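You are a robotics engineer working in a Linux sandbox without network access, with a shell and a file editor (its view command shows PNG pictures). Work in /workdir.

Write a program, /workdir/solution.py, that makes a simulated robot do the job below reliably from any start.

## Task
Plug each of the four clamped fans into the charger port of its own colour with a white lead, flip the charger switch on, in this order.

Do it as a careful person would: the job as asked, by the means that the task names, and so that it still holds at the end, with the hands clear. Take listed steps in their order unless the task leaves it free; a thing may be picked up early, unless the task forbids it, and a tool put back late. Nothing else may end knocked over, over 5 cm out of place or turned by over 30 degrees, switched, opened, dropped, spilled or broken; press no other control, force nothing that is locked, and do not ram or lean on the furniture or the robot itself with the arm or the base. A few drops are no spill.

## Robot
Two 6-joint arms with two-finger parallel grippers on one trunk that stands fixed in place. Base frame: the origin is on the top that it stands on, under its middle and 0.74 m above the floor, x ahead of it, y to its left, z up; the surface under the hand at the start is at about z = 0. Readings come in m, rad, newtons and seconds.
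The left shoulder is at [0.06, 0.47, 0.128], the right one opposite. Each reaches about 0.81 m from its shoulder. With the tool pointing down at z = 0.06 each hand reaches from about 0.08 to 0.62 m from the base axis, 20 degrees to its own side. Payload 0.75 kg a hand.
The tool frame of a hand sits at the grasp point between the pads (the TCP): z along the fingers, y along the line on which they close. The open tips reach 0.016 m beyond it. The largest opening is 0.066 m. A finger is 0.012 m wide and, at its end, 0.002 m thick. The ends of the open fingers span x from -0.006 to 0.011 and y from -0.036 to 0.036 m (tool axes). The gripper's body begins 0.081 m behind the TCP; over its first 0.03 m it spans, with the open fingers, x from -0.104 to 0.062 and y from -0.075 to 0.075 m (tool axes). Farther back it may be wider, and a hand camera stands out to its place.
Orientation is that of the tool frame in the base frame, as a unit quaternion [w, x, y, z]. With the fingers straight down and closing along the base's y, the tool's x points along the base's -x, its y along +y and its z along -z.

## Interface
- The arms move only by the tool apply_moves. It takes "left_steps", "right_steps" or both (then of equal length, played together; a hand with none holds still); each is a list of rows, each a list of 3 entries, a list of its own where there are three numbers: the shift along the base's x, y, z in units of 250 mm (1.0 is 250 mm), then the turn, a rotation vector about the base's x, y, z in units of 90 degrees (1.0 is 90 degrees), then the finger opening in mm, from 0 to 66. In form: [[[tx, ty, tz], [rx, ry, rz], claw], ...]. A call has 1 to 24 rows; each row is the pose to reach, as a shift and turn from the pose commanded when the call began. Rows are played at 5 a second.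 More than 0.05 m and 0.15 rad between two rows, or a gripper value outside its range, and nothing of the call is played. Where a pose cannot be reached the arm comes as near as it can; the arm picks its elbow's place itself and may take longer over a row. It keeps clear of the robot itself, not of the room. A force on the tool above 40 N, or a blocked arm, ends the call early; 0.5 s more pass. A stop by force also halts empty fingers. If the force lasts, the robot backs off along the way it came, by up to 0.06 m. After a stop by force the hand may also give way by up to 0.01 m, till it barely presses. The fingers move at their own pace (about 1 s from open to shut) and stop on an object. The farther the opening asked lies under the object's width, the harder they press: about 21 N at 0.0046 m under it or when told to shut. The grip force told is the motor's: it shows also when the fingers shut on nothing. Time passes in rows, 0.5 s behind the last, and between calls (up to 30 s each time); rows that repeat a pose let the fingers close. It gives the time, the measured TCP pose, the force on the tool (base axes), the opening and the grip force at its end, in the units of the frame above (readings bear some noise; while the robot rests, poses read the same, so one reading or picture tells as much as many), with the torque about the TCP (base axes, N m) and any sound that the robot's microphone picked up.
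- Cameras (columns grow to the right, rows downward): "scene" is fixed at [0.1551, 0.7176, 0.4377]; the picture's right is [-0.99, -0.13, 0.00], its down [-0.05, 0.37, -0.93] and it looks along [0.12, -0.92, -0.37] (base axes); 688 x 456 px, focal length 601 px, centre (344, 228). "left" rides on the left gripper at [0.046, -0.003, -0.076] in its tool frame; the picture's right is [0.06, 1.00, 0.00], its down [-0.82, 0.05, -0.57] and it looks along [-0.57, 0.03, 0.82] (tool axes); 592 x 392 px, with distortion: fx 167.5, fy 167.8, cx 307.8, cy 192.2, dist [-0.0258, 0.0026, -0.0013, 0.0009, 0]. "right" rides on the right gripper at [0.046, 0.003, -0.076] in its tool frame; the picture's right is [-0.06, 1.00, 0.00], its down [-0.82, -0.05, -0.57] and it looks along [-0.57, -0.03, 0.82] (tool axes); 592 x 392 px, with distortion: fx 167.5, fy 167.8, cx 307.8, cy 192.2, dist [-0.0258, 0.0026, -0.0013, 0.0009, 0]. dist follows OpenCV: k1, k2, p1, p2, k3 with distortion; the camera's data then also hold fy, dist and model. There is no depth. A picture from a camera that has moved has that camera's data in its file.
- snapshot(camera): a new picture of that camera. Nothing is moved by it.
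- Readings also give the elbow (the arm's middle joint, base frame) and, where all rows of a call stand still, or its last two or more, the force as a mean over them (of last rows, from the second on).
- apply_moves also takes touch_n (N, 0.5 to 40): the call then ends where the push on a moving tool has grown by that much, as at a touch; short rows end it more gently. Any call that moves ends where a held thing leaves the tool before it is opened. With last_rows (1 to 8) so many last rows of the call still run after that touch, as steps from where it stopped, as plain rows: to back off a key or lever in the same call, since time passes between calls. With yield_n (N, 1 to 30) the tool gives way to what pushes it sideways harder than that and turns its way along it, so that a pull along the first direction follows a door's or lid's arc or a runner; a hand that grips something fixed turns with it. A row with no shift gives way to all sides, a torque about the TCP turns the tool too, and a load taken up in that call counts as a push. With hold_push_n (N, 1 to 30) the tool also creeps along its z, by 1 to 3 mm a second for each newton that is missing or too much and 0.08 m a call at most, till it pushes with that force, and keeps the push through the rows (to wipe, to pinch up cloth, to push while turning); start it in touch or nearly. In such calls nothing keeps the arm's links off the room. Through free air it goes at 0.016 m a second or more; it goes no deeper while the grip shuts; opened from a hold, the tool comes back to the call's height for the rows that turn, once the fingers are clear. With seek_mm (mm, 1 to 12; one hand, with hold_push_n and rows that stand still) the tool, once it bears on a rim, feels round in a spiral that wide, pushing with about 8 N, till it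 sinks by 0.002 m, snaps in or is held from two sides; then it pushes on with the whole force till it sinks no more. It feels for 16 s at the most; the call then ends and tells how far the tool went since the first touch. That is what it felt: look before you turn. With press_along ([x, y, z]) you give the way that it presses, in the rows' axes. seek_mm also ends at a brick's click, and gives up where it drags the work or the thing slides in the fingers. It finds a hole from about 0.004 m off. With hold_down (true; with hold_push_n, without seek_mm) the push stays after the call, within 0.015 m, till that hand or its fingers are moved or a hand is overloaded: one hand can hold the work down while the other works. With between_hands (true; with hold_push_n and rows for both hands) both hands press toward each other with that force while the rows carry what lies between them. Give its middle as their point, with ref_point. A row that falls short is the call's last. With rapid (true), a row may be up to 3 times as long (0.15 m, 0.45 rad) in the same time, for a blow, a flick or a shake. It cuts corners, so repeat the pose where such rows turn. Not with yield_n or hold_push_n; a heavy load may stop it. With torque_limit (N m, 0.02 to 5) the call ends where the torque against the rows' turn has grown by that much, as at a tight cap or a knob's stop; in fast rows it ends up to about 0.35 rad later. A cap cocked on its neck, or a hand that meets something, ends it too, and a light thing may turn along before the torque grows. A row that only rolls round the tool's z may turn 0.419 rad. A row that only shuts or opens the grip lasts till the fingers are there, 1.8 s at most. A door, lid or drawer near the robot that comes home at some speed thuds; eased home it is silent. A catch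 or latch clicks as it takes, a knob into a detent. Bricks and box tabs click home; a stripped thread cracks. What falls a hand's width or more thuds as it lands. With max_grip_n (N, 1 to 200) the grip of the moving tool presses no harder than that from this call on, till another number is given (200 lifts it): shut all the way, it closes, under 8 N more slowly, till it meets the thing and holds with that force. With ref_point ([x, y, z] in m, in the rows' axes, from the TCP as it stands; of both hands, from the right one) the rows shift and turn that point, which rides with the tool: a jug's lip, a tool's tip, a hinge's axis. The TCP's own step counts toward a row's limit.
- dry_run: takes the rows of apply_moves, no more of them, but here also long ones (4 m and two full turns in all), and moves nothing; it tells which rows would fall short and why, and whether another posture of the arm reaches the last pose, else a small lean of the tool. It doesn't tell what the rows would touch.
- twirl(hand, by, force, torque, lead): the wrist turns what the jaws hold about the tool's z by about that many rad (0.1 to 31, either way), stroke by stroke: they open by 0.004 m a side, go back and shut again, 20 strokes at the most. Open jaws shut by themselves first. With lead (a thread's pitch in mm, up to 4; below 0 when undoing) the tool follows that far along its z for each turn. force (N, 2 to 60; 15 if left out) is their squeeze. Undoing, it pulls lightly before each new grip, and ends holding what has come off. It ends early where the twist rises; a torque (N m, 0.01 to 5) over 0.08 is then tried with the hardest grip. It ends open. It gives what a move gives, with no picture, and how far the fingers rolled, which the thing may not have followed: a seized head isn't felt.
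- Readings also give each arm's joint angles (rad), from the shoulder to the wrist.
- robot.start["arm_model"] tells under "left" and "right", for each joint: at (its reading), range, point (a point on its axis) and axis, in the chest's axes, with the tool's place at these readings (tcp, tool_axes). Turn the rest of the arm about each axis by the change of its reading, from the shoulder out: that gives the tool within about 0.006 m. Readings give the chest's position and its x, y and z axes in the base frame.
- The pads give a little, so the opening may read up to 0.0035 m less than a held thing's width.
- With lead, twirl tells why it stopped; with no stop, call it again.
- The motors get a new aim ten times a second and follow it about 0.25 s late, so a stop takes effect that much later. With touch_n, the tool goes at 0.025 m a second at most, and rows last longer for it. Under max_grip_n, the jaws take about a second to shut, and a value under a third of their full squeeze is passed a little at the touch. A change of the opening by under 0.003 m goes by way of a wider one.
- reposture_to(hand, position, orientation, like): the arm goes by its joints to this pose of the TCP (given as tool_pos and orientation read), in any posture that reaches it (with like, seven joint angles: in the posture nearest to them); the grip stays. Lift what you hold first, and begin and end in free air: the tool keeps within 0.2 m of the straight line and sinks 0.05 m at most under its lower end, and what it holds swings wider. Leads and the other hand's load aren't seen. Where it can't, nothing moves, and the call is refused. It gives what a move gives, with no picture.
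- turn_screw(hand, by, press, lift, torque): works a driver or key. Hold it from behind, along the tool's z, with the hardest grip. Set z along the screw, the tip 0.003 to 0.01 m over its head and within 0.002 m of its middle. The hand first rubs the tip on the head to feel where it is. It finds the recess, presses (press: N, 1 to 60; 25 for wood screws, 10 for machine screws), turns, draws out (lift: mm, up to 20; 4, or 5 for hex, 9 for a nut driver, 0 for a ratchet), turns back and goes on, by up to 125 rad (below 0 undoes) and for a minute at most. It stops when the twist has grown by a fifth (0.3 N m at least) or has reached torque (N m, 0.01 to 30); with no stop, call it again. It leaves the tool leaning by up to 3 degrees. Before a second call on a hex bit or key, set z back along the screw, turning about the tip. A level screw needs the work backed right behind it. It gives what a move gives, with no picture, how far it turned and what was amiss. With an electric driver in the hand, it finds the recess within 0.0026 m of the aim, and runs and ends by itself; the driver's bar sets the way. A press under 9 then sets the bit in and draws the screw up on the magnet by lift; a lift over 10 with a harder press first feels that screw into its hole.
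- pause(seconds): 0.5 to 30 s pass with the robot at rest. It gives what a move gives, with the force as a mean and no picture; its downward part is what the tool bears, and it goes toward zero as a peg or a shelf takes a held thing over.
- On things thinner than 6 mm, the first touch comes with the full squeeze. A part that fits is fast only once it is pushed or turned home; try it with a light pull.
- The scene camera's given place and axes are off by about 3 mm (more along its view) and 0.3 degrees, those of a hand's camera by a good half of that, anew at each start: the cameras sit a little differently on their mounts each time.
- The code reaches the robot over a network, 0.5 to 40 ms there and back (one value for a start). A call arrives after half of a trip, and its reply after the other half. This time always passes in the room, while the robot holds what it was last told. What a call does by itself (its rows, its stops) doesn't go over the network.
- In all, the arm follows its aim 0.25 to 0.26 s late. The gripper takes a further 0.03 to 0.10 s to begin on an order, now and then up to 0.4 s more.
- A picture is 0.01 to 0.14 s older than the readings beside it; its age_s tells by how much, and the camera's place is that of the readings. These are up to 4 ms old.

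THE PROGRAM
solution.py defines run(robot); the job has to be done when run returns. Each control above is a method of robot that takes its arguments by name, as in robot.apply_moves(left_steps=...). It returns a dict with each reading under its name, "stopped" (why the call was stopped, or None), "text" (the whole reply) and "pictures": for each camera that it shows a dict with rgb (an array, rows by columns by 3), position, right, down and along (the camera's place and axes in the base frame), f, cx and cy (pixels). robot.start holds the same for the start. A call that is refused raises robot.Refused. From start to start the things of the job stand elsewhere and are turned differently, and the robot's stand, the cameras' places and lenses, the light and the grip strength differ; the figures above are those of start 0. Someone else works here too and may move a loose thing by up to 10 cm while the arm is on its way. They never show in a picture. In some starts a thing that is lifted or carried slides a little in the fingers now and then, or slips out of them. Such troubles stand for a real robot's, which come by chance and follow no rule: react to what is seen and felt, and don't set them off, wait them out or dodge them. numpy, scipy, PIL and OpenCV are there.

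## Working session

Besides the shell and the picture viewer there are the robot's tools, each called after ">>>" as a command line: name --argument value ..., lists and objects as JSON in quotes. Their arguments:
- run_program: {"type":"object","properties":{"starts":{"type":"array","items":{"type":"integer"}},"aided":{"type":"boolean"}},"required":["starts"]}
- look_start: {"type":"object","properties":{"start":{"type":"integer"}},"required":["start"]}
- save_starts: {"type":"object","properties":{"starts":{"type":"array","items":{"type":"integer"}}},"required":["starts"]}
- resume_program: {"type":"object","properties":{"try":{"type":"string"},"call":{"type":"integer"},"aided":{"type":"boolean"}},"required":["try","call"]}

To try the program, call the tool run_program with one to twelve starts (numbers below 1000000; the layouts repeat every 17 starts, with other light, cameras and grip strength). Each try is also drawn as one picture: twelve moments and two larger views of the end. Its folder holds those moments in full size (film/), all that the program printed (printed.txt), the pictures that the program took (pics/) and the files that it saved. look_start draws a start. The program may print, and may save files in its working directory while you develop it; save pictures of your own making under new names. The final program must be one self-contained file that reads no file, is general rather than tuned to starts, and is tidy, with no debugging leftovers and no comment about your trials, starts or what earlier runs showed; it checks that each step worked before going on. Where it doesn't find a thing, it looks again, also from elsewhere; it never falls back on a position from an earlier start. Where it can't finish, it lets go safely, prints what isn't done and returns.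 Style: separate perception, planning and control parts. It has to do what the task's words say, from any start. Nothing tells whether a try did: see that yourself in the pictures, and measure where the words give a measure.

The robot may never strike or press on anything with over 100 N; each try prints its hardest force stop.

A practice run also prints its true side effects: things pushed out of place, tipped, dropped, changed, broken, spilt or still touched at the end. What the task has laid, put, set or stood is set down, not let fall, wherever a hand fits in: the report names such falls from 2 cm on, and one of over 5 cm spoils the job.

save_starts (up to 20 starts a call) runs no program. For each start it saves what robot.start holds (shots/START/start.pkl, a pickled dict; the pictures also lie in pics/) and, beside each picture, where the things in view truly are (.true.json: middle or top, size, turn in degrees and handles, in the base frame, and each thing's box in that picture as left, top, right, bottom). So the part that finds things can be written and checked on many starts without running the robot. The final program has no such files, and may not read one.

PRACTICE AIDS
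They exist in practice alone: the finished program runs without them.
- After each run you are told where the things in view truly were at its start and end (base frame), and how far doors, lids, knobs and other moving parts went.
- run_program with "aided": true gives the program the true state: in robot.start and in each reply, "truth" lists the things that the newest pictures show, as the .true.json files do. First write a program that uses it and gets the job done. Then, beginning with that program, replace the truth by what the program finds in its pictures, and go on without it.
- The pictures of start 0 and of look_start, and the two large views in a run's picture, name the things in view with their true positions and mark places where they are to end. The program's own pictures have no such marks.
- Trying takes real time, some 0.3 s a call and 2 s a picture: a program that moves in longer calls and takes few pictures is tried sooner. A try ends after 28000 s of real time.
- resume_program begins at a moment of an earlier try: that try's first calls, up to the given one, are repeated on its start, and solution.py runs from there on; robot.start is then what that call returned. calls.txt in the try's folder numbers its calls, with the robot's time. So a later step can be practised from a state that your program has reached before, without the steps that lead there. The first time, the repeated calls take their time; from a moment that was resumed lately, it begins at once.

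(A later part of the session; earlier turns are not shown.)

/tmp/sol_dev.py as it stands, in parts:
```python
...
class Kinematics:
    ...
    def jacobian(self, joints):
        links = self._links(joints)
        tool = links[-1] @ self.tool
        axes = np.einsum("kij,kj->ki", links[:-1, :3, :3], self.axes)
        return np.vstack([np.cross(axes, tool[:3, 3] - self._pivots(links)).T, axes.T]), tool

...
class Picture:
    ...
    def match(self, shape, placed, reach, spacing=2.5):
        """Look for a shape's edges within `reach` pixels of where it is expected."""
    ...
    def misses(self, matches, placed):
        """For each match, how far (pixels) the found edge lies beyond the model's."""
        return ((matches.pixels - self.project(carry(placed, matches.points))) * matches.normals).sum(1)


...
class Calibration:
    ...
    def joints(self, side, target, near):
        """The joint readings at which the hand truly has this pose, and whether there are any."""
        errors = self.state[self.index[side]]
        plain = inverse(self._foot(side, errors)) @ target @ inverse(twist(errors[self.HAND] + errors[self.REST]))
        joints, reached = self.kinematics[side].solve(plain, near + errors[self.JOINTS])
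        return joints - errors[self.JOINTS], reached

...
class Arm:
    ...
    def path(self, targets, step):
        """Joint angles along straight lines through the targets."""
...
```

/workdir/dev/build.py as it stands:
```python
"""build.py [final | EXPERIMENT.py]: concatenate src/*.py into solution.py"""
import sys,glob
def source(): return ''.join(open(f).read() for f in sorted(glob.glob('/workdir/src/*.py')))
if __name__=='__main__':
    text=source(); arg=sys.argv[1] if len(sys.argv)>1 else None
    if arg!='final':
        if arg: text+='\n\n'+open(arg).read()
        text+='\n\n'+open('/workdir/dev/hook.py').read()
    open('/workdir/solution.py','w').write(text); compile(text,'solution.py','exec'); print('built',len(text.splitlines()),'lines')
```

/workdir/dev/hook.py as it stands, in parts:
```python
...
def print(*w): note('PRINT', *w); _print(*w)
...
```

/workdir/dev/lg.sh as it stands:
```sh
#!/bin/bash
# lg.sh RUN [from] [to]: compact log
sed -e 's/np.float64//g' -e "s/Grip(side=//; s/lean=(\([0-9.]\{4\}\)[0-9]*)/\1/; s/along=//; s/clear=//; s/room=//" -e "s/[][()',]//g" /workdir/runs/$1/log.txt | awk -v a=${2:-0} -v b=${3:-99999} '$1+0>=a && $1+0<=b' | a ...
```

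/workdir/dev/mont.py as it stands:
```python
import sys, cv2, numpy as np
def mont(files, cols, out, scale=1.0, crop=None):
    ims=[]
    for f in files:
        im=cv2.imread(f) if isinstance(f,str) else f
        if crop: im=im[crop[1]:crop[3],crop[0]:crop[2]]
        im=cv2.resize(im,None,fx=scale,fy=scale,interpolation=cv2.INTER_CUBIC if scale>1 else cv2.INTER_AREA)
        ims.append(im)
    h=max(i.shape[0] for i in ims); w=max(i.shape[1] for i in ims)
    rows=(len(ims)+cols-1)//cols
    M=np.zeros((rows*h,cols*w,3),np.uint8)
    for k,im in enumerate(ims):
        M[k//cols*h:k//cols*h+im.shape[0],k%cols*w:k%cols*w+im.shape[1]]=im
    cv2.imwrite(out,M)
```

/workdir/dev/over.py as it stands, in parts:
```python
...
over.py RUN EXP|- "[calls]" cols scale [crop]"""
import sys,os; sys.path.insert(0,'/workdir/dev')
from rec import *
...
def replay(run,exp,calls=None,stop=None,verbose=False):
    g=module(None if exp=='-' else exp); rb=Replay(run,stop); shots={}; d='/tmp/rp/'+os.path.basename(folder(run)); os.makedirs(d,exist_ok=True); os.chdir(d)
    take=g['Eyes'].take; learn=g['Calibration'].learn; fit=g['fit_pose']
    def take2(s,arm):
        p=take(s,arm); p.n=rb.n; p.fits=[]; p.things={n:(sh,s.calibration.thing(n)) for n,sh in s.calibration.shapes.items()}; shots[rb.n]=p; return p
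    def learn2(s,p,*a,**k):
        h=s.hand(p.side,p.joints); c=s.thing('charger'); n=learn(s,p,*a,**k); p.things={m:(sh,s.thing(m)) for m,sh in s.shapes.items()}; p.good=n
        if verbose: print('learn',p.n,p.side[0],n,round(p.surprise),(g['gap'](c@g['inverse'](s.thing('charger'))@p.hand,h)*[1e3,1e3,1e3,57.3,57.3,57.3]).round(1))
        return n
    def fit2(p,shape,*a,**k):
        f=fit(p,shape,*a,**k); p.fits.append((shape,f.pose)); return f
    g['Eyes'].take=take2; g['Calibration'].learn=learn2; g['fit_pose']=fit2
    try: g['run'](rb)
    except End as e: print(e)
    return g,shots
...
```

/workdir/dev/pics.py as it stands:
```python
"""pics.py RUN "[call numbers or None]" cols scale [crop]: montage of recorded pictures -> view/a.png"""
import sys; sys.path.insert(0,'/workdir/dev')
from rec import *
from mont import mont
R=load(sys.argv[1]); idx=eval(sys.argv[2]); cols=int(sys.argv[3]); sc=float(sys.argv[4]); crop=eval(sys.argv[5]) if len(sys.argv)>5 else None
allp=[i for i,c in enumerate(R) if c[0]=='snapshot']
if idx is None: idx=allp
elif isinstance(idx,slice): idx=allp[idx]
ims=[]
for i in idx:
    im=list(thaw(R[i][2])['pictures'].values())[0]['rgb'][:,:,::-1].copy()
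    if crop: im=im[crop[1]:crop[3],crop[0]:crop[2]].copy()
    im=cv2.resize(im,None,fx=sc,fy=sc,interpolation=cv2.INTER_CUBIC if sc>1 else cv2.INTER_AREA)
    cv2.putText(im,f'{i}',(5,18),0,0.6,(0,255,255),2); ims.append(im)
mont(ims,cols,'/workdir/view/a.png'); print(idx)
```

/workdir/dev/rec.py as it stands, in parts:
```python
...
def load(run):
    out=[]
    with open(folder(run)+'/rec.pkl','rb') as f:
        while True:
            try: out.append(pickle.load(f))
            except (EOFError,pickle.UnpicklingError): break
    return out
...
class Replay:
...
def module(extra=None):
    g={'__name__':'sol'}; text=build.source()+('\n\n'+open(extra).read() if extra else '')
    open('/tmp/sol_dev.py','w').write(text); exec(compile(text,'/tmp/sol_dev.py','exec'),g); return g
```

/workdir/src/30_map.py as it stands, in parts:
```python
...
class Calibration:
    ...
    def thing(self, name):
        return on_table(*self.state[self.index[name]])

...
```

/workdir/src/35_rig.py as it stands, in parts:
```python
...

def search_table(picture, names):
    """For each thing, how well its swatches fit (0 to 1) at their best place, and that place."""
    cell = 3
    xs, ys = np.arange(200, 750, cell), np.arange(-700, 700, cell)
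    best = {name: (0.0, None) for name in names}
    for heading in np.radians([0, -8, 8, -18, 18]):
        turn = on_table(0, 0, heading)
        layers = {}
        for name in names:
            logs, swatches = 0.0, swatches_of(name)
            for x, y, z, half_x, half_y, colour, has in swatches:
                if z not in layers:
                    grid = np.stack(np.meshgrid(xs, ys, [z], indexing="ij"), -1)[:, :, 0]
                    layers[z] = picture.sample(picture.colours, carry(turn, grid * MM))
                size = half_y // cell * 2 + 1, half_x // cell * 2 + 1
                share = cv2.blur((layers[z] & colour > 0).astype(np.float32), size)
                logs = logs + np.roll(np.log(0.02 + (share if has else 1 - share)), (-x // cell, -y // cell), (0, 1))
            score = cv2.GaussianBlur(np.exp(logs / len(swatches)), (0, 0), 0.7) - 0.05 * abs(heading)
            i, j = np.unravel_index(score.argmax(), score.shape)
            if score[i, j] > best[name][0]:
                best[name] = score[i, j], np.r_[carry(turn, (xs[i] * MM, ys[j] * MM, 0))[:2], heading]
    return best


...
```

View /workdir/view/a.png

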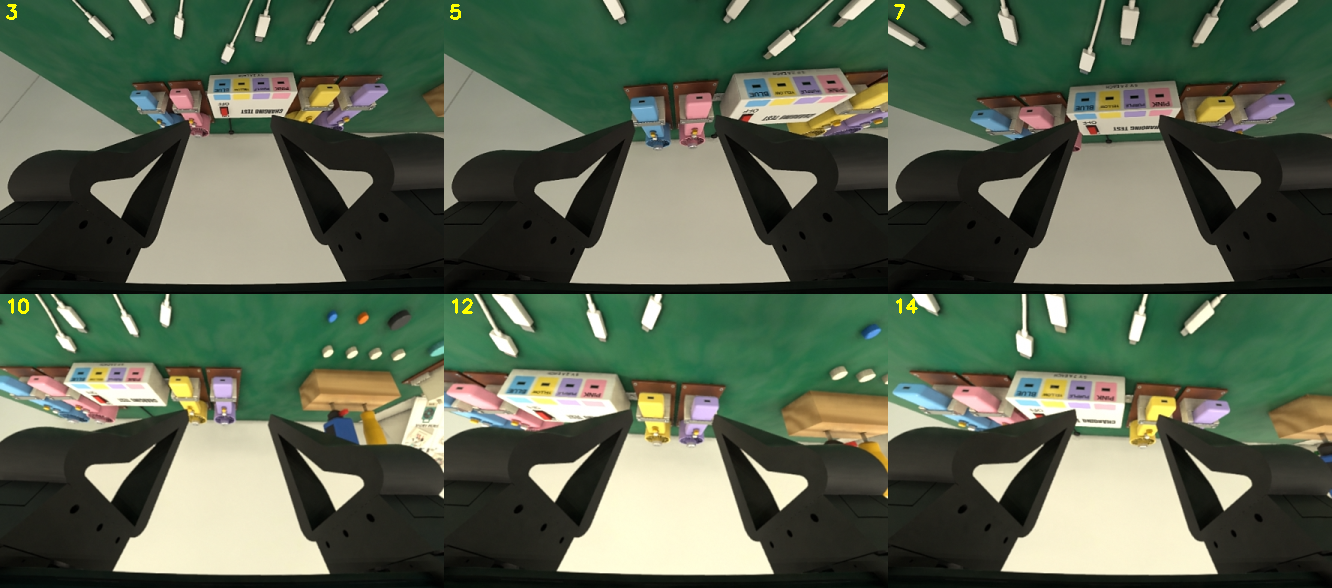

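```bash
cd /workdir && export OMP_NUM_THREADS=1 OPENBLAS_NUM_THREADS=1 && cat > dev/t_spot.py <<'E'
import sys; sys.path.insert(0,'/workdir/dev')
from over import *
for run in sys.argv[1:]:
    g,shots=replay(run,'-',stop=15); print(run)
    last=shots[max(shots)].things
    for n,p in shots.items():
        f=g['search_table'](p,g['Calibration'].THINGS); C=last['charger'][1]; s=''
        for k,(sc,pl) in f.items():
            if pl is None: continue
            rel=g['carry'](g['inverse'](C),(*pl[:2],0))*1000
            sh=last[k][0]; fit=g['fit_pose'](p,sh,g['on_table'](*pl),[.005,.005,.001,.005,.005,.1],5)
            m=p.match(sh,p.things[k][1],2.0) if k in p.things else None
            ag='-' if m is None else f'{(np.abs(p.misses(m,p.things[k][1]))<0.8).sum()}/{m.tried}'
            s+=f' {k[:2]} {sc:.2f} ({rel[0]:4.0f},{rel[1]:5.0f}) f{fit.share:.2f} a{ag:7s}|'
        print(f'{n:2d}',s)
E
python3 dev/t_spot.py 010_start1 010_start0 010_start12
```

```text
end
010_start1
 3  ch 0.92 (  -3,   12) f0.85 a267/307| pi 0.98 (   4, -143) f0.50 a59/120 | pu 0.96 (  -2,  258) f0.54 a69/146 | ye 0.98 (   0,  165) f0.29 a6/98   | bl 0.97 (   6, -237) f0.44 a53/123 |
 5  ch 0.91 (  -6,    3) f0.76 a307/409| pi 0.98 (   1, -156) f0.57 a83/140 | pu 0.57 ( 186,  375) f0.00 a0/62   | ye 0.87 (   1,  148) f0.27 a10/132 | bl 0.99 (   1, -249) f0.61 a89/141 |
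 7  ch 0.92 (  -6,    3) f0.80 a303/373| pi 0.99 (  -0, -149) f0.44 a59/144 | pu 0.98 (  -1,  252) f0.53 a86/165 | ye 0.99 (   0,  158) f0.33 a0/108  | bl 0.97 (   2, -243) f0.45 a62/149 |
10  ch 0.73 (  -5,    3) f0.67 a227/319| pi 0.85 (   4, -140) f0.33 a41/141 | pu 0.98 (   6,  255) f0.55 a67/118 | ye 0.99 (   3,  165) f0.44 a4/87   | bl 0.90 (   5, -241) f0.32 a42/122 |
12  ch 0.68 (   1,  -48) f0.04 a259/401| pi 0.83 (   4, -138) f0.16 a52/168 | pu 1.00 (   3,  255) f0.57 a84/135 | ye 1.00 (   3,  162) f0.46 a6/93   | bl 0.59 ( 129, -259) f0.03 a9/95   |
14  ch 0.74 (  -8,   -0) f0.73 a310/390| pi 0.89 (   4, -144) f0.25 a61/163 | pu 0.99 (   6,  249) f0.56 a77/148 | ye 0.99 (   3,  156) f0.47 a10/95  | bl 0.95 (   7, -250) f0.51 a82/172 |
end
010_start0
 3  ch 0.94 (   4,   -8) f0.85 a260/295| pi 0.99 (   7, -164) f0.59 a68/115 | pu 0.95 (   7,  241) f0.45 a64/136 | ye 0.98 (   6,  148) f0.34 a44/129 | bl 0.98 (   6, -257) f0.49 a52/120 |
 5  ch 0.92 (   4,   -8) f0.76 a306/408| pi 0.99 (   7, -164) f0.60 a93/142 | pu 0.57 ( 200,  370) f0.01 a0/63   | ye 0.88 (  13,  148) f0.38 a50/142 | bl 1.00 (   6, -257) f0.59 a87/142 |
 7  ch 0.93 (   4,   -5) f0.82 a314/373| pi 0.98 (   7, -161) f0.48 a64/145 | pu 0.97 (  10,  241) f0.55 a87/163 | ye 0.99 (  10,  148) f0.39 a58/155 | bl 0.95 (   7, -250) f0.56 a75/149 |
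10  ch 0.93 (   1,   -2) f0.78 a254/309| pi 0.90 (   4, -152) f0.49 a61/138 | pu 0.99 (   4,  253) f0.54 a68/118 | ye 1.00 (   3,  160) f0.57 a73/119 | bl 0.90 (   5, -247) f0.41 a52/140 |
12  ch 0.90 (   1,    1) f0.74 a292/402| pi 0.87 (   7, -153) f0.46 a72/167 | pu 1.00 (   4,  253) f0.61 a85/139 | ye 1.00 (   3,  160) f0.54 a82/138 | bl 0.58 (  -0, -200) f0.17 a11/97  |
14  ch 0.92 (   1,   -2) f0.81 a309/374| pi 0.97 (   7, -153) f0.53 a82/159 | pu 0.99 (   6,  247) f0.57 a79/149 | ye 0.96 (  -0,  160) f0.36 a49/141 | bl 0.95 (   8, -247) f0.54 a86/166 |
end
010_start12
 3  ch 0.93 (  -3,    5) f0.82 a276/310| pi 0.98 (   4, -151) f0.51 a63/119 | pu 0.95 (  -5,  249) f0.48 a65/149 | ye 0.96 (  -4,  158) f0.33 a48/143 | bl 0.98 (   7, -244) f0.43 a46/122 |
 5  ch 0.91 (  -0,   -1) f0.74 a307/406| pi 0.99 (   4, -160) f0.49 a70/138 | pu 0.57 ( 193,  375) f0.01 a0/62   | ye 0.88 (   3,  150) f0.32 a38/142 | bl 0.99 (   4, -253) f0.55 a78/139 |
 7  ch 0.93 (  -3,   -1) f0.80 a324/375| pi 0.97 (   4, -157) f0.43 a57/146 | pu 0.97 (   4,  244) f0.56 a84/164 | ye 0.98 (   3,  153) f0.30 a48/156 | bl 0.96 (   4, -250) f0.50 a71/152 |
10  ch 0.93 (  -0,    2) f0.80 a250/306| pi 0.88 (   5, -153) f0.44 a51/135 | pu 0.97 (   5,  254) f0.59 a72/118 | ye 1.00 (   5,  161) f0.47 a72/120 | bl 0.91 (   5, -247) f0.34 a47/136 |
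12  ch 0.92 (  -0,    2) f0.75 a298/398| pi 0.87 (   6, -150) f0.43 a69/167 | pu 0.99 (   5,  254) f0.62 a87/138 | ye 1.00 (   2,  161) f0.51 a71/136 | bl 0.57 (  -1, -201) f0.16 a9/99   |
14  ch 0.92 (  -0,   -1) f0.83 a312/370| pi 0.97 (   5, -153) f0.48 a68/157 | pu 0.97 (   5,  248) f0.57 a77/148 | ye 1.00 (   2,  158) f0.37 a49/138 | bl 0.96 (   5, -247) f0.51 a77/164 |
```

```bash
cd /workdir && W=200 dev/lg.sh 010_start12 | grep -v -e " held" -e " grip" -e carried | awk '/STEP/{n++} {print}' | sed -n '1,200p' | grep -n -B9 -A3 "Trying again" | cut -c1-220
```

```text
40-196 shut 0.012 -2.6 6.5 0.3
41-205 aim -1.3 0.8 -0.3
42-206 push 1.5/1.6 | 2.5/11.8 | 3.8/9.1 | 8.0/10.8 SNAP
43-226 survey purple narrow {w: 0.316 0.0 -16 0.83} yellow narrow wide {} pink narrow wide {} None {n: 0.272 -0.236 -15 0.87 w: 0.296 -0.149 -15 0.75}
44-226 STEP purple wide right 0.20 -3 1.3 4.5 None
45-228 fit 0.71 -1.2 -0.4 0.9 -51.9 2.1 21.1
46-230 fit 0.6 0. 0.2 -0.1 11.9 10.7 -7. 
47-233 down -0.1 -0. -2.3 4.4 12. 1.1
48-234 shut 0.0045 4.2 10.8 0.4
49:234 PRINT Trying again: the fingers shut to 4.5 mm which is not the wide plug
50-251 survey purple narrow {w: 0.331 -0.007 -44 0.93} yellow narrow wide {} pink narrow wide {} None {n: 0.271 -0.236 -15 0.9 w: 0.296 -0.149 -15 0.72}
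51-251 STEP purple wide right 0.20 -3 1.3 3.0 None
52-254 fit 0.84 -0.3 -0.2 0.5 7.6 45.4 6.4
53-256 fit 0.89 0.1 -0.2 0.1 -15.8 15.9 -5.7
54-259 down -1.1 -4.6 -5.6 -4.5 -10.7 0.8
55-260 shut 0.0157 -5.9 -11.3 0.4
56:261 PRINT Trying again: the wide plug doesnt show between the fingers as it should
57-278 survey purple narrow {w: 0.335 -0.005 -46 0.93} yellow narrow wide {} pink narrow wide {} None {n: 0.272 -0.236 -15 0.9 w: 0.296 -0.149 -15 0.74}
58-278 STEP purple wide right 0.20 -3 1.3 4.5 None
59-281 fit 0.87 -0.2 -0.1 0.5 10.3 49.8 10.6
```

```bash
cd /workdir && export OMP_NUM_THREADS=1 OPENBLAS_NUM_THREADS=1 && python3 dev/over.py 010_start0 - "[12,117,120,129]" 2 3 "(200,60,420,210)"
```

```text
endTraceback (most recent call last):
  File "/workdir/dev/over.py", line 32, in <module>
    p=shots[n]; im=cv2.resize(np.clip(p.image,0,255).astype(np.uint8)[:,:,::-1],None,fx=sc,fy=sc,interpolation=cv2.INTER_CUBIC)
      ~~~~~^^^
KeyError: 117
```

View /workdir/view/a.png

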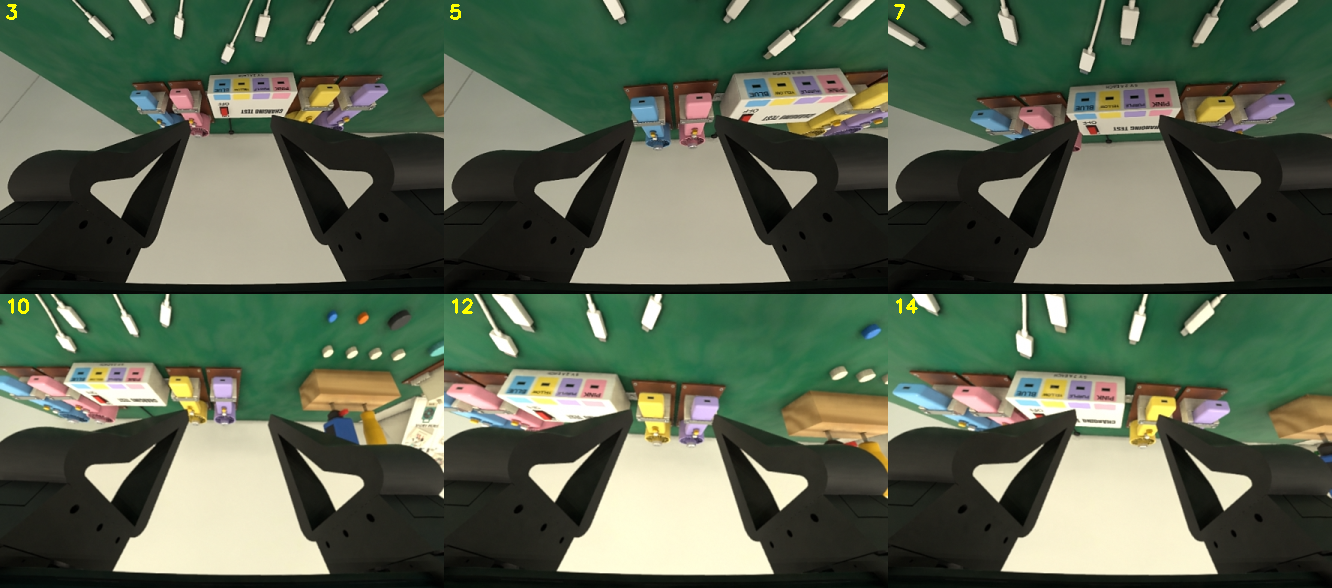

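```bash
cd /workdir && export OMP_NUM_THREADS=1 OPENBLAS_NUM_THREADS=1 && V=1 python3 dev/over.py 010_start0 - "[12,118,121,133]" 2 3 "(200,60,420,210)" | tail -14
```

```text
learn 80 l 292 1 [ 0.1 -0.2  0.1 -0.   0.   0. ]
learn 83 l 340 2 [ 0.1  0.1 -0.2 -0.   0.  -0. ]
learn 99 r 200 1 [ 0.  -0.  -0.1 -0.  -0.   0. ]
learn 101 r 348 0 [ 0.  -0.  -0.   0.1  0.1 -0. ]
learn 103 r 333 1 [-0.3 -0.1 -0.  -0.   0.1 -0. ]
learn 105 r 282 1 [ 0.3  0.2  0.1 -0.  -0.1  0. ]
learn 108 l 275 2 [-0.2  0.2 -0.1 -0.1  0.1 -0. ]
learn 110 l 84 1 [-0.  -0.  -0.1  0.   0.   0. ]
learn 115 l 84 2 [-0.   0.   0.1  0.1 -0.1 -0. ]
learn 118 l 360 0 [ 0.1 -0.1  0.2 -0.1 -0.  -0. ]
learn 121 l 415 1 [0.  0.1 0.1 0.  0.  0. ]
learn 130 l 339 1 [-0.  -0.  -0.2  0.  -0.   0. ]
learn 133 l 391 4 [ 0.2 -0.1  0.3 -0.  -0.1  0. ]
end
```

View /workdir/view/a.png

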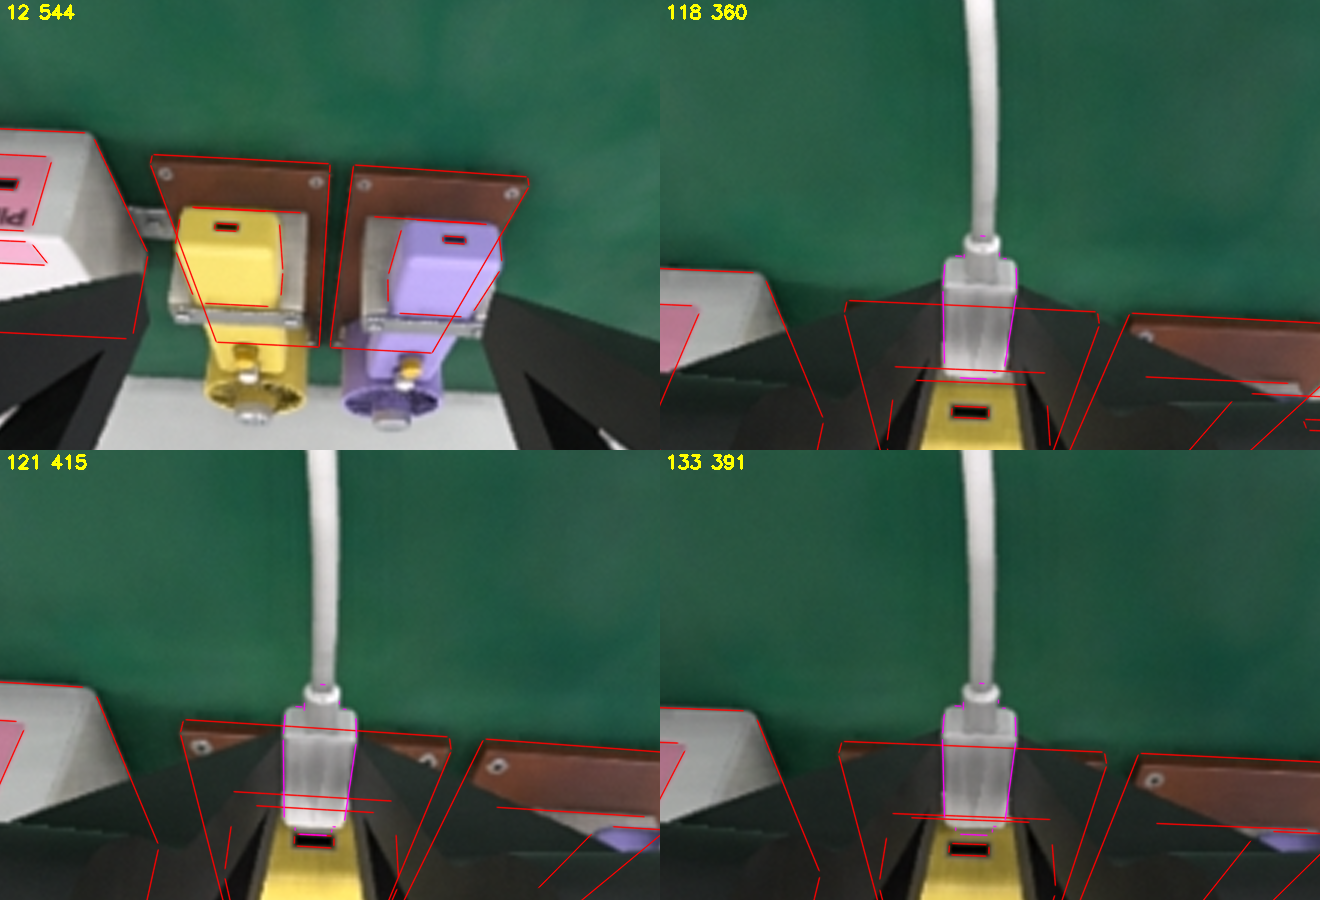

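```bash
cd /workdir && export OMP_NUM_THREADS=1 OPENBLAS_NUM_THREADS=1 && python3 dev/pics.py 010_start12 "[228,230,254,256,261,281]" 3 2 "(190,10,420,220)"; python3 dev/joints.py 010_start12 right 227 262 | cut -c1-170
```

```text
[228, 230, 254, 256, 261, 281]
227  7 daim  -16.4  483.3 -289.0 -214.7 -204.4  299.7 | dq   -9.4  455.7 -282.0 -215.2 -198.3  305.0 | e    8.9    0.1    7.0  -12.5    9.8    6.4
229  6 daim   -2.1   22.4   93.1    0.7 -107.8   -4.6 | dq   -1.3   10.2   99.1   -3.7 -117.5   -1.0 | e    9.7  -12.2   13.0  -16.9    0.1   10.0
231  4 daim    4.3   27.1  -21.3    0.0  -13.7    8.9 | dq    1.3   27.1   -4.9   -0.3  -17.5    7.0 | e    6.6  -12.2   29.3  -17.2   -3.7    8.1
232  3 daim   -5.0    7.9   -6.1    0.0   -0.0   -0.0 | dq   -1.9    9.7  -10.5    0.1    0.1    1.0 | e    9.7  -10.4   24.9  -17.1   -3.6    9.1
233  3 daim    3.8  -37.6   27.1   -0.0  -12.9    0.0 | dq   -0.2   -0.4    3.9    1.9   -0.9    0.0 | e    5.7   26.8    1.7  -15.2    8.4    9.1
234  1 daim    0.0    0.0    0.0    0.0    0.0    0.0 | dq    1.0   -0.7    7.1   -1.8   -8.3    4.0 | e    6.7   26.1    8.9  -17.1    0.1   13.1
235  2 daim   -1.0   18.0   -4.0    2.0   -4.5    3.0 | dq   -0.1   -2.2    5.7    0.0   -8.3    2.0 | e    7.5    5.9   18.5  -19.0   -3.7   12.0
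236  1 daim    0.0    0.0    0.0    0.0    0.0    0.0 | dq    0.2    0.4   -1.5    0.1    2.2    0.0 | e    7.7    6.3   17.0  -18.9   -1.5   12.0
237  6 daim    0.0  -56.1  -46.3    7.8   70.5  -16.9 | dq   -0.2  -24.3  -43.5    9.0   68.1  -14.0 | e    7.5   38.2   19.8  -17.7   -3.8   14.9
238  5 daim    0.0  -30.4  -55.6    4.9   84.2  -18.3 | dq    0.2  -29.4  -61.0    5.1   89.2  -20.0 | e    7.7   39.1   14.4  -17.5    1.2   13.2
239 12 daim -486.5 -1166.2 1073.5  205.4  142.9 -783.7 | dq -473.7 -1210.0 1050.8  216.5  151.0 -773.0 | e   20.5   -4.7   -8.4   -6.4    9.3   23.9
241  7 daim -306.4  545.3 -448.8  -15.1  -42.6 -303.7 | dq -329.6  528.8 -412.3   -5.6  -66.2 -331.0 | e   -2.7  -21.2   28.1    3.1  -14.3   -3.4
243  9 daim  525.8  572.0 -869.6   -4.5  283.9  529.6 | dq  535.4  575.8 -868.0  -17.3  282.0  539.0 | e    6.9  -17.4   29.8   -9.6  -16.2    6.0
245  6 daim  284.1 -381.9  551.3   17.6 -198.5  284.0 | dq  280.5 -327.0  503.5   12.7 -172.2  281.0 | e    3.3   37.5  -18.1  -14.6   10.2    2.9
247 10 daim -507.1 -817.3  564.0   -4.9  252.3 -512.5 | dq -507.2 -845.3  569.6    6.2  243.4 -513.0 | e    3.2    9.6  -12.6   -3.4    1.3    2.4
253 13 daim  463.4 1403.9 -1011.8 -204.6 -288.5 1246.8 | dq  468.2 1376.8 -961.7 -213.7 -299.2 1249.0 | e    7.9  -17.6   37.6  -12.5   -9.4    4.6
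255  6 daim  -12.8   20.7   60.8    7.5  -93.5    5.7 | dq  -11.9   36.0   19.7    6.9  -64.7    4.0 | e    8.8   -2.2   -3.6  -13.1   19.3    2.9
257  4 daim    6.3  -39.9   32.1   -0.0  -44.9   12.3 | dq    3.7    0.0   32.4   -3.6  -45.7   16.0 | e    6.2   37.7   -3.2  -16.6   18.5    6.6
258  3 daim   -0.0   41.4    6.2    0.0   -9.0   -0.0 | dq    0.8    1.7    8.5    1.5  -14.2    1.0 | e    7.1   -2.1   -0.8  -15.1   13.2    7.6
259  3 daim   -4.2    4.7  -27.4    0.0   -0.0   -0.0 | dq    0.9    3.7  -18.3   -1.7    3.3    2.0 | e   12.2   -3.1    8.3  -16.8   16.6    9.6
260  1 daim    0.0    0.0    0.0    0.0    0.0    0.0 | dq   -0.3    2.1   -4.6    1.9   -0.6   -0.0 | e   11.9   -1.0    3.7  -14.9   16.0    9.6
262  2 daim    2.0  -19.7    6.2    0.4    8.5    1.7 | dq    0.4    0.4    2.9    0.1   -4.2   -2.0 | e   10.3   19.1    0.4  -15.3    3.3    6.0
```

View /workdir/view/a.png

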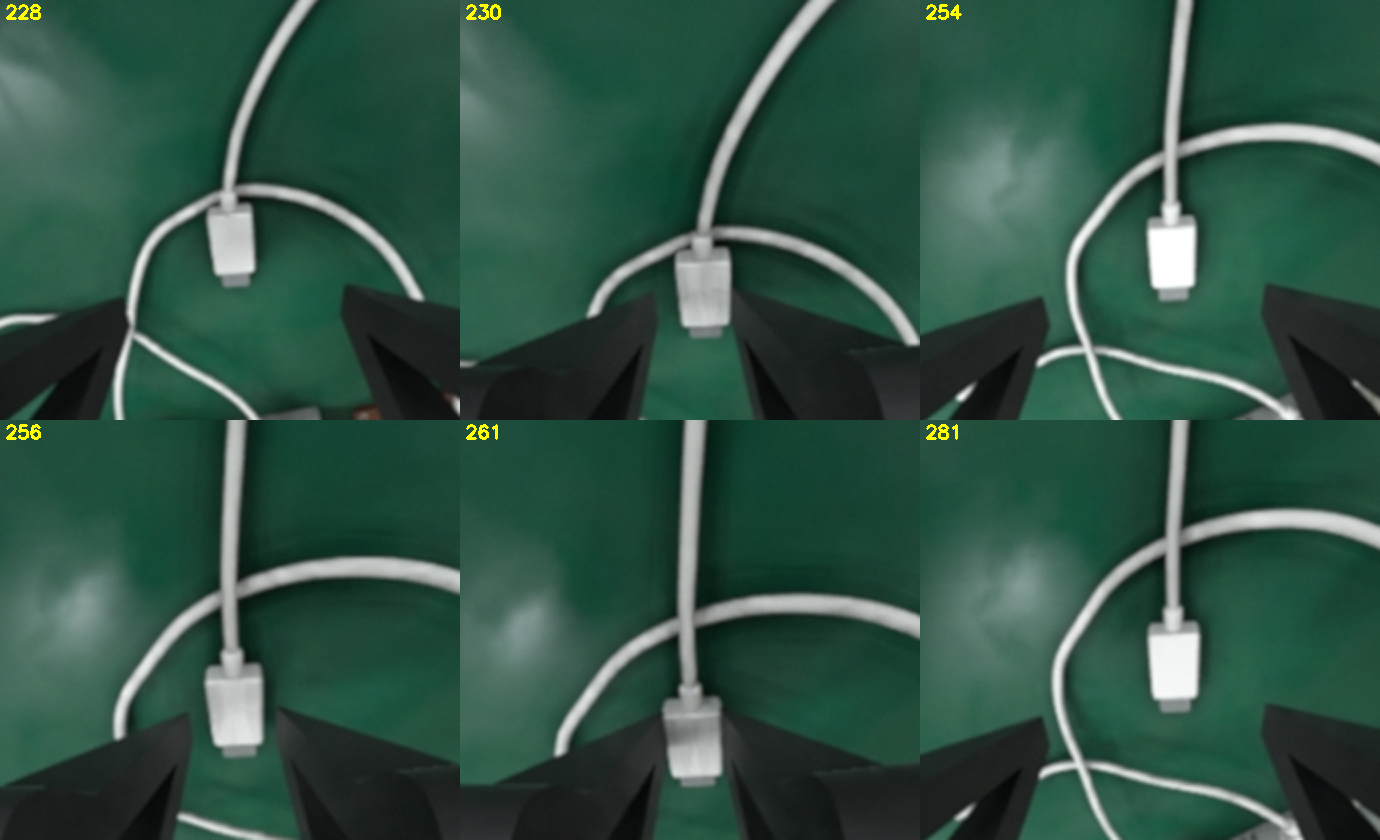

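```bash
cd /workdir && python3 - <<'E'
import sys; sys.path.insert(0,'dev')
from rec import *
R=load('010_start12')
for i in list(range(227,236))+list(range(253,262))+list(range(280,289)):
    n,k,r=R[i]
    if n=='apply_moves' and 'right_steps' in k: print(i,r.get('right_tool_pos'),r.get('right_joint angles'),r.get('right_contact_force'),r.get('right_ft_torque'),r.get('right_width'))
E
python3 dev/joints.py 010_start12 right 280 288 | cut -c1-170; python3 dev/pics.py 010_start12 "[254,256]" 2 1.1
```

```text
227 [0.3095, 0.0045, 0.072] [1.166, 0.67, 0.0, 1.1, -0.218, 1.339, 1.45] [-4.4, -10.8, -0.4] [-0.18, 0.1, 0.0] 0.0654
229 [0.3078, 0.0008, 0.0378] [1.164, 0.679, 0.0, 1.199, -0.222, 1.222, 1.449] [0.4, 1.6, 2.4] [-0.2, 0.08, -0.03] 0.0228
231 [0.3079, 0.0033, 0.025] [1.166, 0.707, 0.0, 1.194, -0.222, 1.204, 1.456] [-4.5, -9.5, 1.6] [-0.2, 0.08, 0.01] 0.0228
232 [0.3096, 0.0047, 0.0229] [1.164, 0.716, 0.0, 1.183, -0.222, 1.204, 1.457] [-4.4, -10.6, 0.4] [0.05, -0.03, 0.04] 0.0228
233 [0.309, 0.0039, 0.0219] [1.164, 0.716, 0.0, 1.187, -0.22, 1.203, 1.457] [4.4, 12.0, 1.1] [-0.24, 0.07, 0.01] 0.0228
234 [0.3086, 0.0038, 0.0203] [1.164, 0.716, 0.0, 1.196, -0.222, 1.196, 1.461] [4.2, 10.8, 0.4] [-0.21, 0.1, -0.08] 0.0045
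235 [0.3086, 0.004, 0.0199] [1.164, 0.714, 0.0, 1.201, -0.222, 1.187, 1.463] [1.7, 2.4, 2.2] [0.07, -0.04, 0.03] 0.0045
253 [0.3201, -0.0057, 0.0608] [1.138, 0.759, 0.0, 0.976, -0.209, 1.485, 1.881] [-5.2, -11.7, -1.5] [0.18, -0.03, 0.01] 0.0661
255 [0.3263, -0.0036, 0.0348] [1.126, 0.796, 0.0, 0.997, -0.202, 1.421, 1.885] [-3.7, -3.2, 2.7] [-0.17, 0.01, -0.01] 0.0259
257 [0.3251, -0.0023, 0.0252] [1.129, 0.794, 0.0, 1.028, -0.206, 1.375, 1.901] [6.2, 12.4, -1.8] [-0.16, 0.12, -0.06] 0.0259
258 [0.3245, -0.0016, 0.0217] [1.131, 0.796, 0.0, 1.037, -0.204, 1.361, 1.902] [-3.0, -6.9, 0.6] [0.18, -0.02, 0.06] 0.0259
259 [0.326, 0.002, 0.025] [1.131, 0.801, 0.0, 1.018, -0.206, 1.363, 1.904] [-4.5, -10.7, 0.8] [-0.16, 0.11, -0.03] 0.0259
260 [0.3263, 0.0031, 0.0251] [1.131, 0.803, 0.0, 1.014, -0.204, 1.363, 1.904] [-5.9, -11.3, 0.4] [-0.01, -0.05, 0.0] 0.0157
280 [0.3282, -0.007, 0.0574] [1.124, 0.792, 0.0, 0.927, -0.211, 1.52, 1.902] [-7.0, -13.2, -1.9] [0.24, -0.03, 0.03] 0.0659
282 [0.3305, 0.0024, 0.0385] [1.124, 0.81, 0.0, 0.956, -0.204, 1.429, 1.92] [1.0, 1.7, 3.5] [-0.17, 0.14, -0.05] 0.0259
284 [0.3271, -0.0004, 0.0266] [1.127, 0.817, 0.0, 0.984, -0.204, 1.41, 1.923] [0.7, 1.2, 2.9] [-0.19, 0.07, -0.08] 0.0259
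285 [0.3282, 0.002, 0.0231] [1.127, 0.82, 0.0, 0.988, -0.204, 1.389, 1.922] [0.4, 1.0, 2.9] [-0.22, 0.05, -0.03] 0.0259
286 [0.3285, 0.001, 0.0186] [1.126, 0.827, 0.0, 0.99, -0.204, 1.388, 1.923] [-2.3, -2.1, 4.9] [0.0, 0.03, -0.01] 0.0259
287 [0.3284, 0.0009, 0.0186] [1.126, 0.827, 0.0, 0.991, -0.204, 1.386, 1.922] [1.8, 6.7, 10.0] [-0.15, 0.22, -0.06] 0.0162
280 13 daim  457.4 1420.1 -1041.0 -211.7 -262.5 1269.0 | dq  454.0 1395.1 -993.8 -221.0 -270.4 1260.0 | e    2.2   -7.7   23.2  -11.5   -2.5    0.1
282  6 daim   -4.3   12.6   55.2   11.6 -104.5   12.8 | dq    0.4   16.9   29.0    7.1  -90.4   18.0 | e    7.0   -3.4   -3.0  -15.9   11.6    5.2
284  4 daim    5.2    7.8   27.2   -0.0  -26.7    0.0 | dq    3.2    7.0   28.0    0.1  -19.0    3.0 | e    5.0   -4.2   -2.3  -15.9   19.3    8.2
285  3 daim   -5.9    5.0    4.7    0.0  -17.2    0.0 | dq   -0.2    3.7    4.4   -0.0  -21.0   -1.0 | e   10.7   -5.5   -2.6  -15.9   15.5    7.2
286  3 daim   -2.3    6.6    0.7    0.0   -0.0   -0.0 | dq   -1.3    7.6    1.3   -0.1   -1.9    1.0 | e   11.7   -4.6   -2.0  -16.0   13.6    8.2
287  1 daim    0.0    0.0    0.0    0.0    0.0    0.0 | dq    0.1   -0.8    1.5    0.0   -1.1   -1.0 | e   11.8   -5.4   -0.5  -16.0   12.5    7.2
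[254, 256]
```

View /workdir/view/a.png

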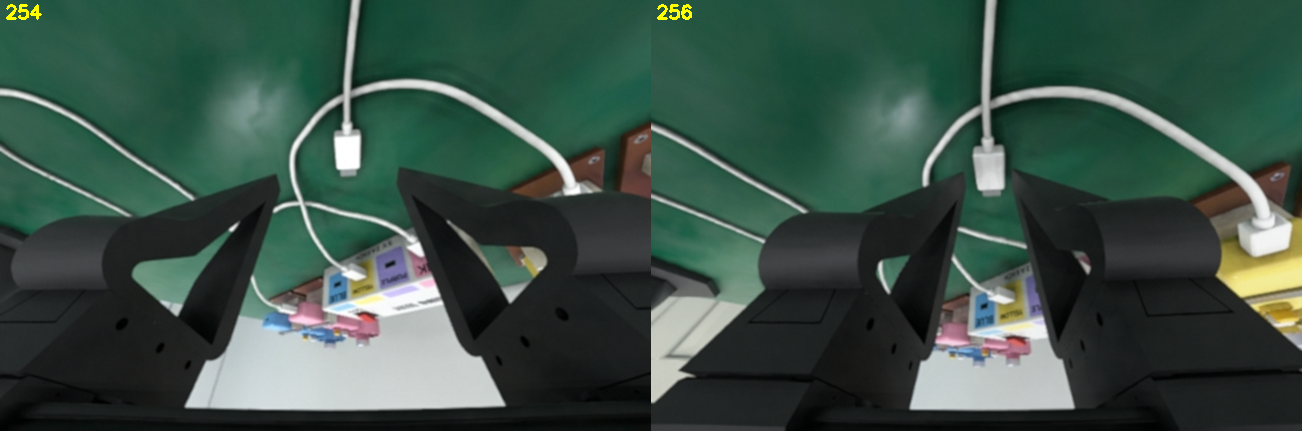

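```bash
cd /workdir && export OMP_NUM_THREADS=1 OPENBLAS_NUM_THREADS=1 && cat > dev/t_nudge.py <<'E'
import sys,os,pickle; sys.path.insert(0,'/workdir/dev')
from rec import *
def collect(run):
    g=module(); rb=Replay(run); os.makedirs('/tmp/rp',exist_ok=True); os.chdir('/tmp/rp'); out=[]; f0=g['Arm'].follow; last={}
    def follow(s,path,*a,**k):
        q0=s.joints.copy(); e0=s.joints-s.aim; r=f0(s,path,*a,**k); P=np.array([q0]+list(path)); d=np.diff(P,axis=0)
        out.append(dict(n=rb.n,side=s.side,q0=q0,want=P[-1]-q0,got=s.joints-q0,e0=e0,e1=s.joints-s.aim,learn=k.get('learn',True),rows=len(path),mono=(np.abs(d).sum(0)-np.abs(d.sum(0)))<1e-3,J=s.kinematics.jacobian(q0)[0],stopped=r['stopped']))
        return r
    g['Arm'].follow=follow
    try: g['run'](rb)
    except End as e: print(e)
    except Exception as e: print('exc',e)
    return out
if __name__=='__main__':
    for run in sys.argv[1:]: pickle.dump(collect(run),open(f'/tmp/nudge_{run}.pkl','wb'))
E
(python3 dev/t_nudge.py 010_start0 & python3 dev/t_nudge.py 010_start12 & wait); python3 dev/t_nudge.py 010_start1
cat > dev/t_nudge2.py <<'E'
import pickle,glob,sys,numpy as np
np.set_printoptions(suppress=True,linewidth=200)
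rows=[];tot=[]
for f in glob.glob(f'/tmp/nudge_{sys.argv[1]}*.pkl'):
    D=pickle.load(open(f,'rb')); prev={}
    for d in D:
        p=prev.get(d['side']); prev[d['side']]=d
        if not d['learn'] or d['stopped'] or np.abs(d['want']).max()>0.09 or p is None or not p['learn']: continue
        tot.append((d['J'][:3]@(d['got']-d['want']))*1000)
        for j in range(6):
            w=d['want'][j]
            if abs(w)<4e-4: kind='still'
            elif abs(p['want'][j])<4e-4 or not p['mono'][j]: kind='unk'
            elif np.sign(w)==np.sign(p['want'][j]): kind='cont' if np.abs(p['want']).max()<0.09 else 'contBig'
            else: kind='rev'
            rows.append((j,kind,abs(w),(d['got'][j]-w)*(np.sign(w) if w else 1),np.linalg.norm(d['J'][:3,j])))
for j in range(6):
    s=f'j{j} '
    for kind in('still','cont','contBig','unk','rev'):
        v=np.array([r[3] for r in rows if r[0]==j and r[1]==kind])*1000
        if len(v): s+=f'| {kind} n{len(v)} m{v.mean():5.1f} sd{v.std():4.1f} '
    print(s,'lever',round(np.mean([r[4] for r in rows if r[0]==j]),2))
tot=np.array(tot); print(len(tot),'rms',np.sqrt((tot**2).mean(0)),'pct',np.percentile(np.linalg.norm(tot,axis=1),[50,75,90,97]))
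E
python3 dev/t_nudge2.py 010
```

```text
Trying again: the fingers shut to 4.5 mm, which is not the wide plug
Trying again: the wide plug doesn't show between the fingers as it should
Trying again: carrying the narrow plug ended early: stopped in row 20 (left hand): the force on the tool passed its limit at 46 N (the readings are from after the stop); the commanded pose is now the measured one
Trying again: carrying the narrow plug ended early: stopped in row 13 (left hand): the force on the tool passed its limit at 42 N (the readings are from after the stop); the commanded pose is now the measured one
exc no plug lies where it can be taken
j0 | still n27 m -0.2 sd 1.5 | cont n104 m  0.1 sd 1.7 | contBig n26 m -0.2 sd 2.0 | unk n46 m -0.4 sd 1.9 | rev n76 m  0.1 sd 2.0  lever 0.48
j1 | still n3 m -0.7 sd 0.4 | cont n170 m -0.0 sd 2.7 | contBig n39 m  0.8 sd 4.4 | unk n33 m -0.4 sd 3.5 | rev n34 m -0.7 sd 2.7  lever 0.48
j2 | still n7 m  1.6 sd 5.0 | cont n112 m  0.7 sd 3.9 | contBig n23 m  1.2 sd 4.8 | unk n46 m  2.4 sd 8.4 | rev n91 m -0.8 sd 6.4  lever 0.44
j3 | still n160 m -0.2 sd 3.0 | cont n13 m -0.1 sd 3.3 | contBig n16 m  2.1 sd 3.5 | unk n53 m  0.6 sd 3.7 | rev n37 m  1.7 sd 3.5  lever 0.17
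j4 | still n99 m  0.0 sd 4.3 | cont n73 m  1.3 sd 4.3 | contBig n36 m  0.3 sd 4.9 | unk n59 m  0.5 sd 6.8 | rev n12 m -1.3 sd 3.4  lever 0.2
j5 | still n113 m  0.3 sd 3.6 | cont n49 m  0.8 sd 4.4 | contBig n16 m  3.4 sd 5.1 | unk n55 m  0.2 sd 4.3 | rev n46 m  0.8 sd 5.2  lever 0.0
279 rms [0.98016387 1.03042282 1.31218157] pct [1.23637358 1.88535609 2.83270278 4.59514414]
```

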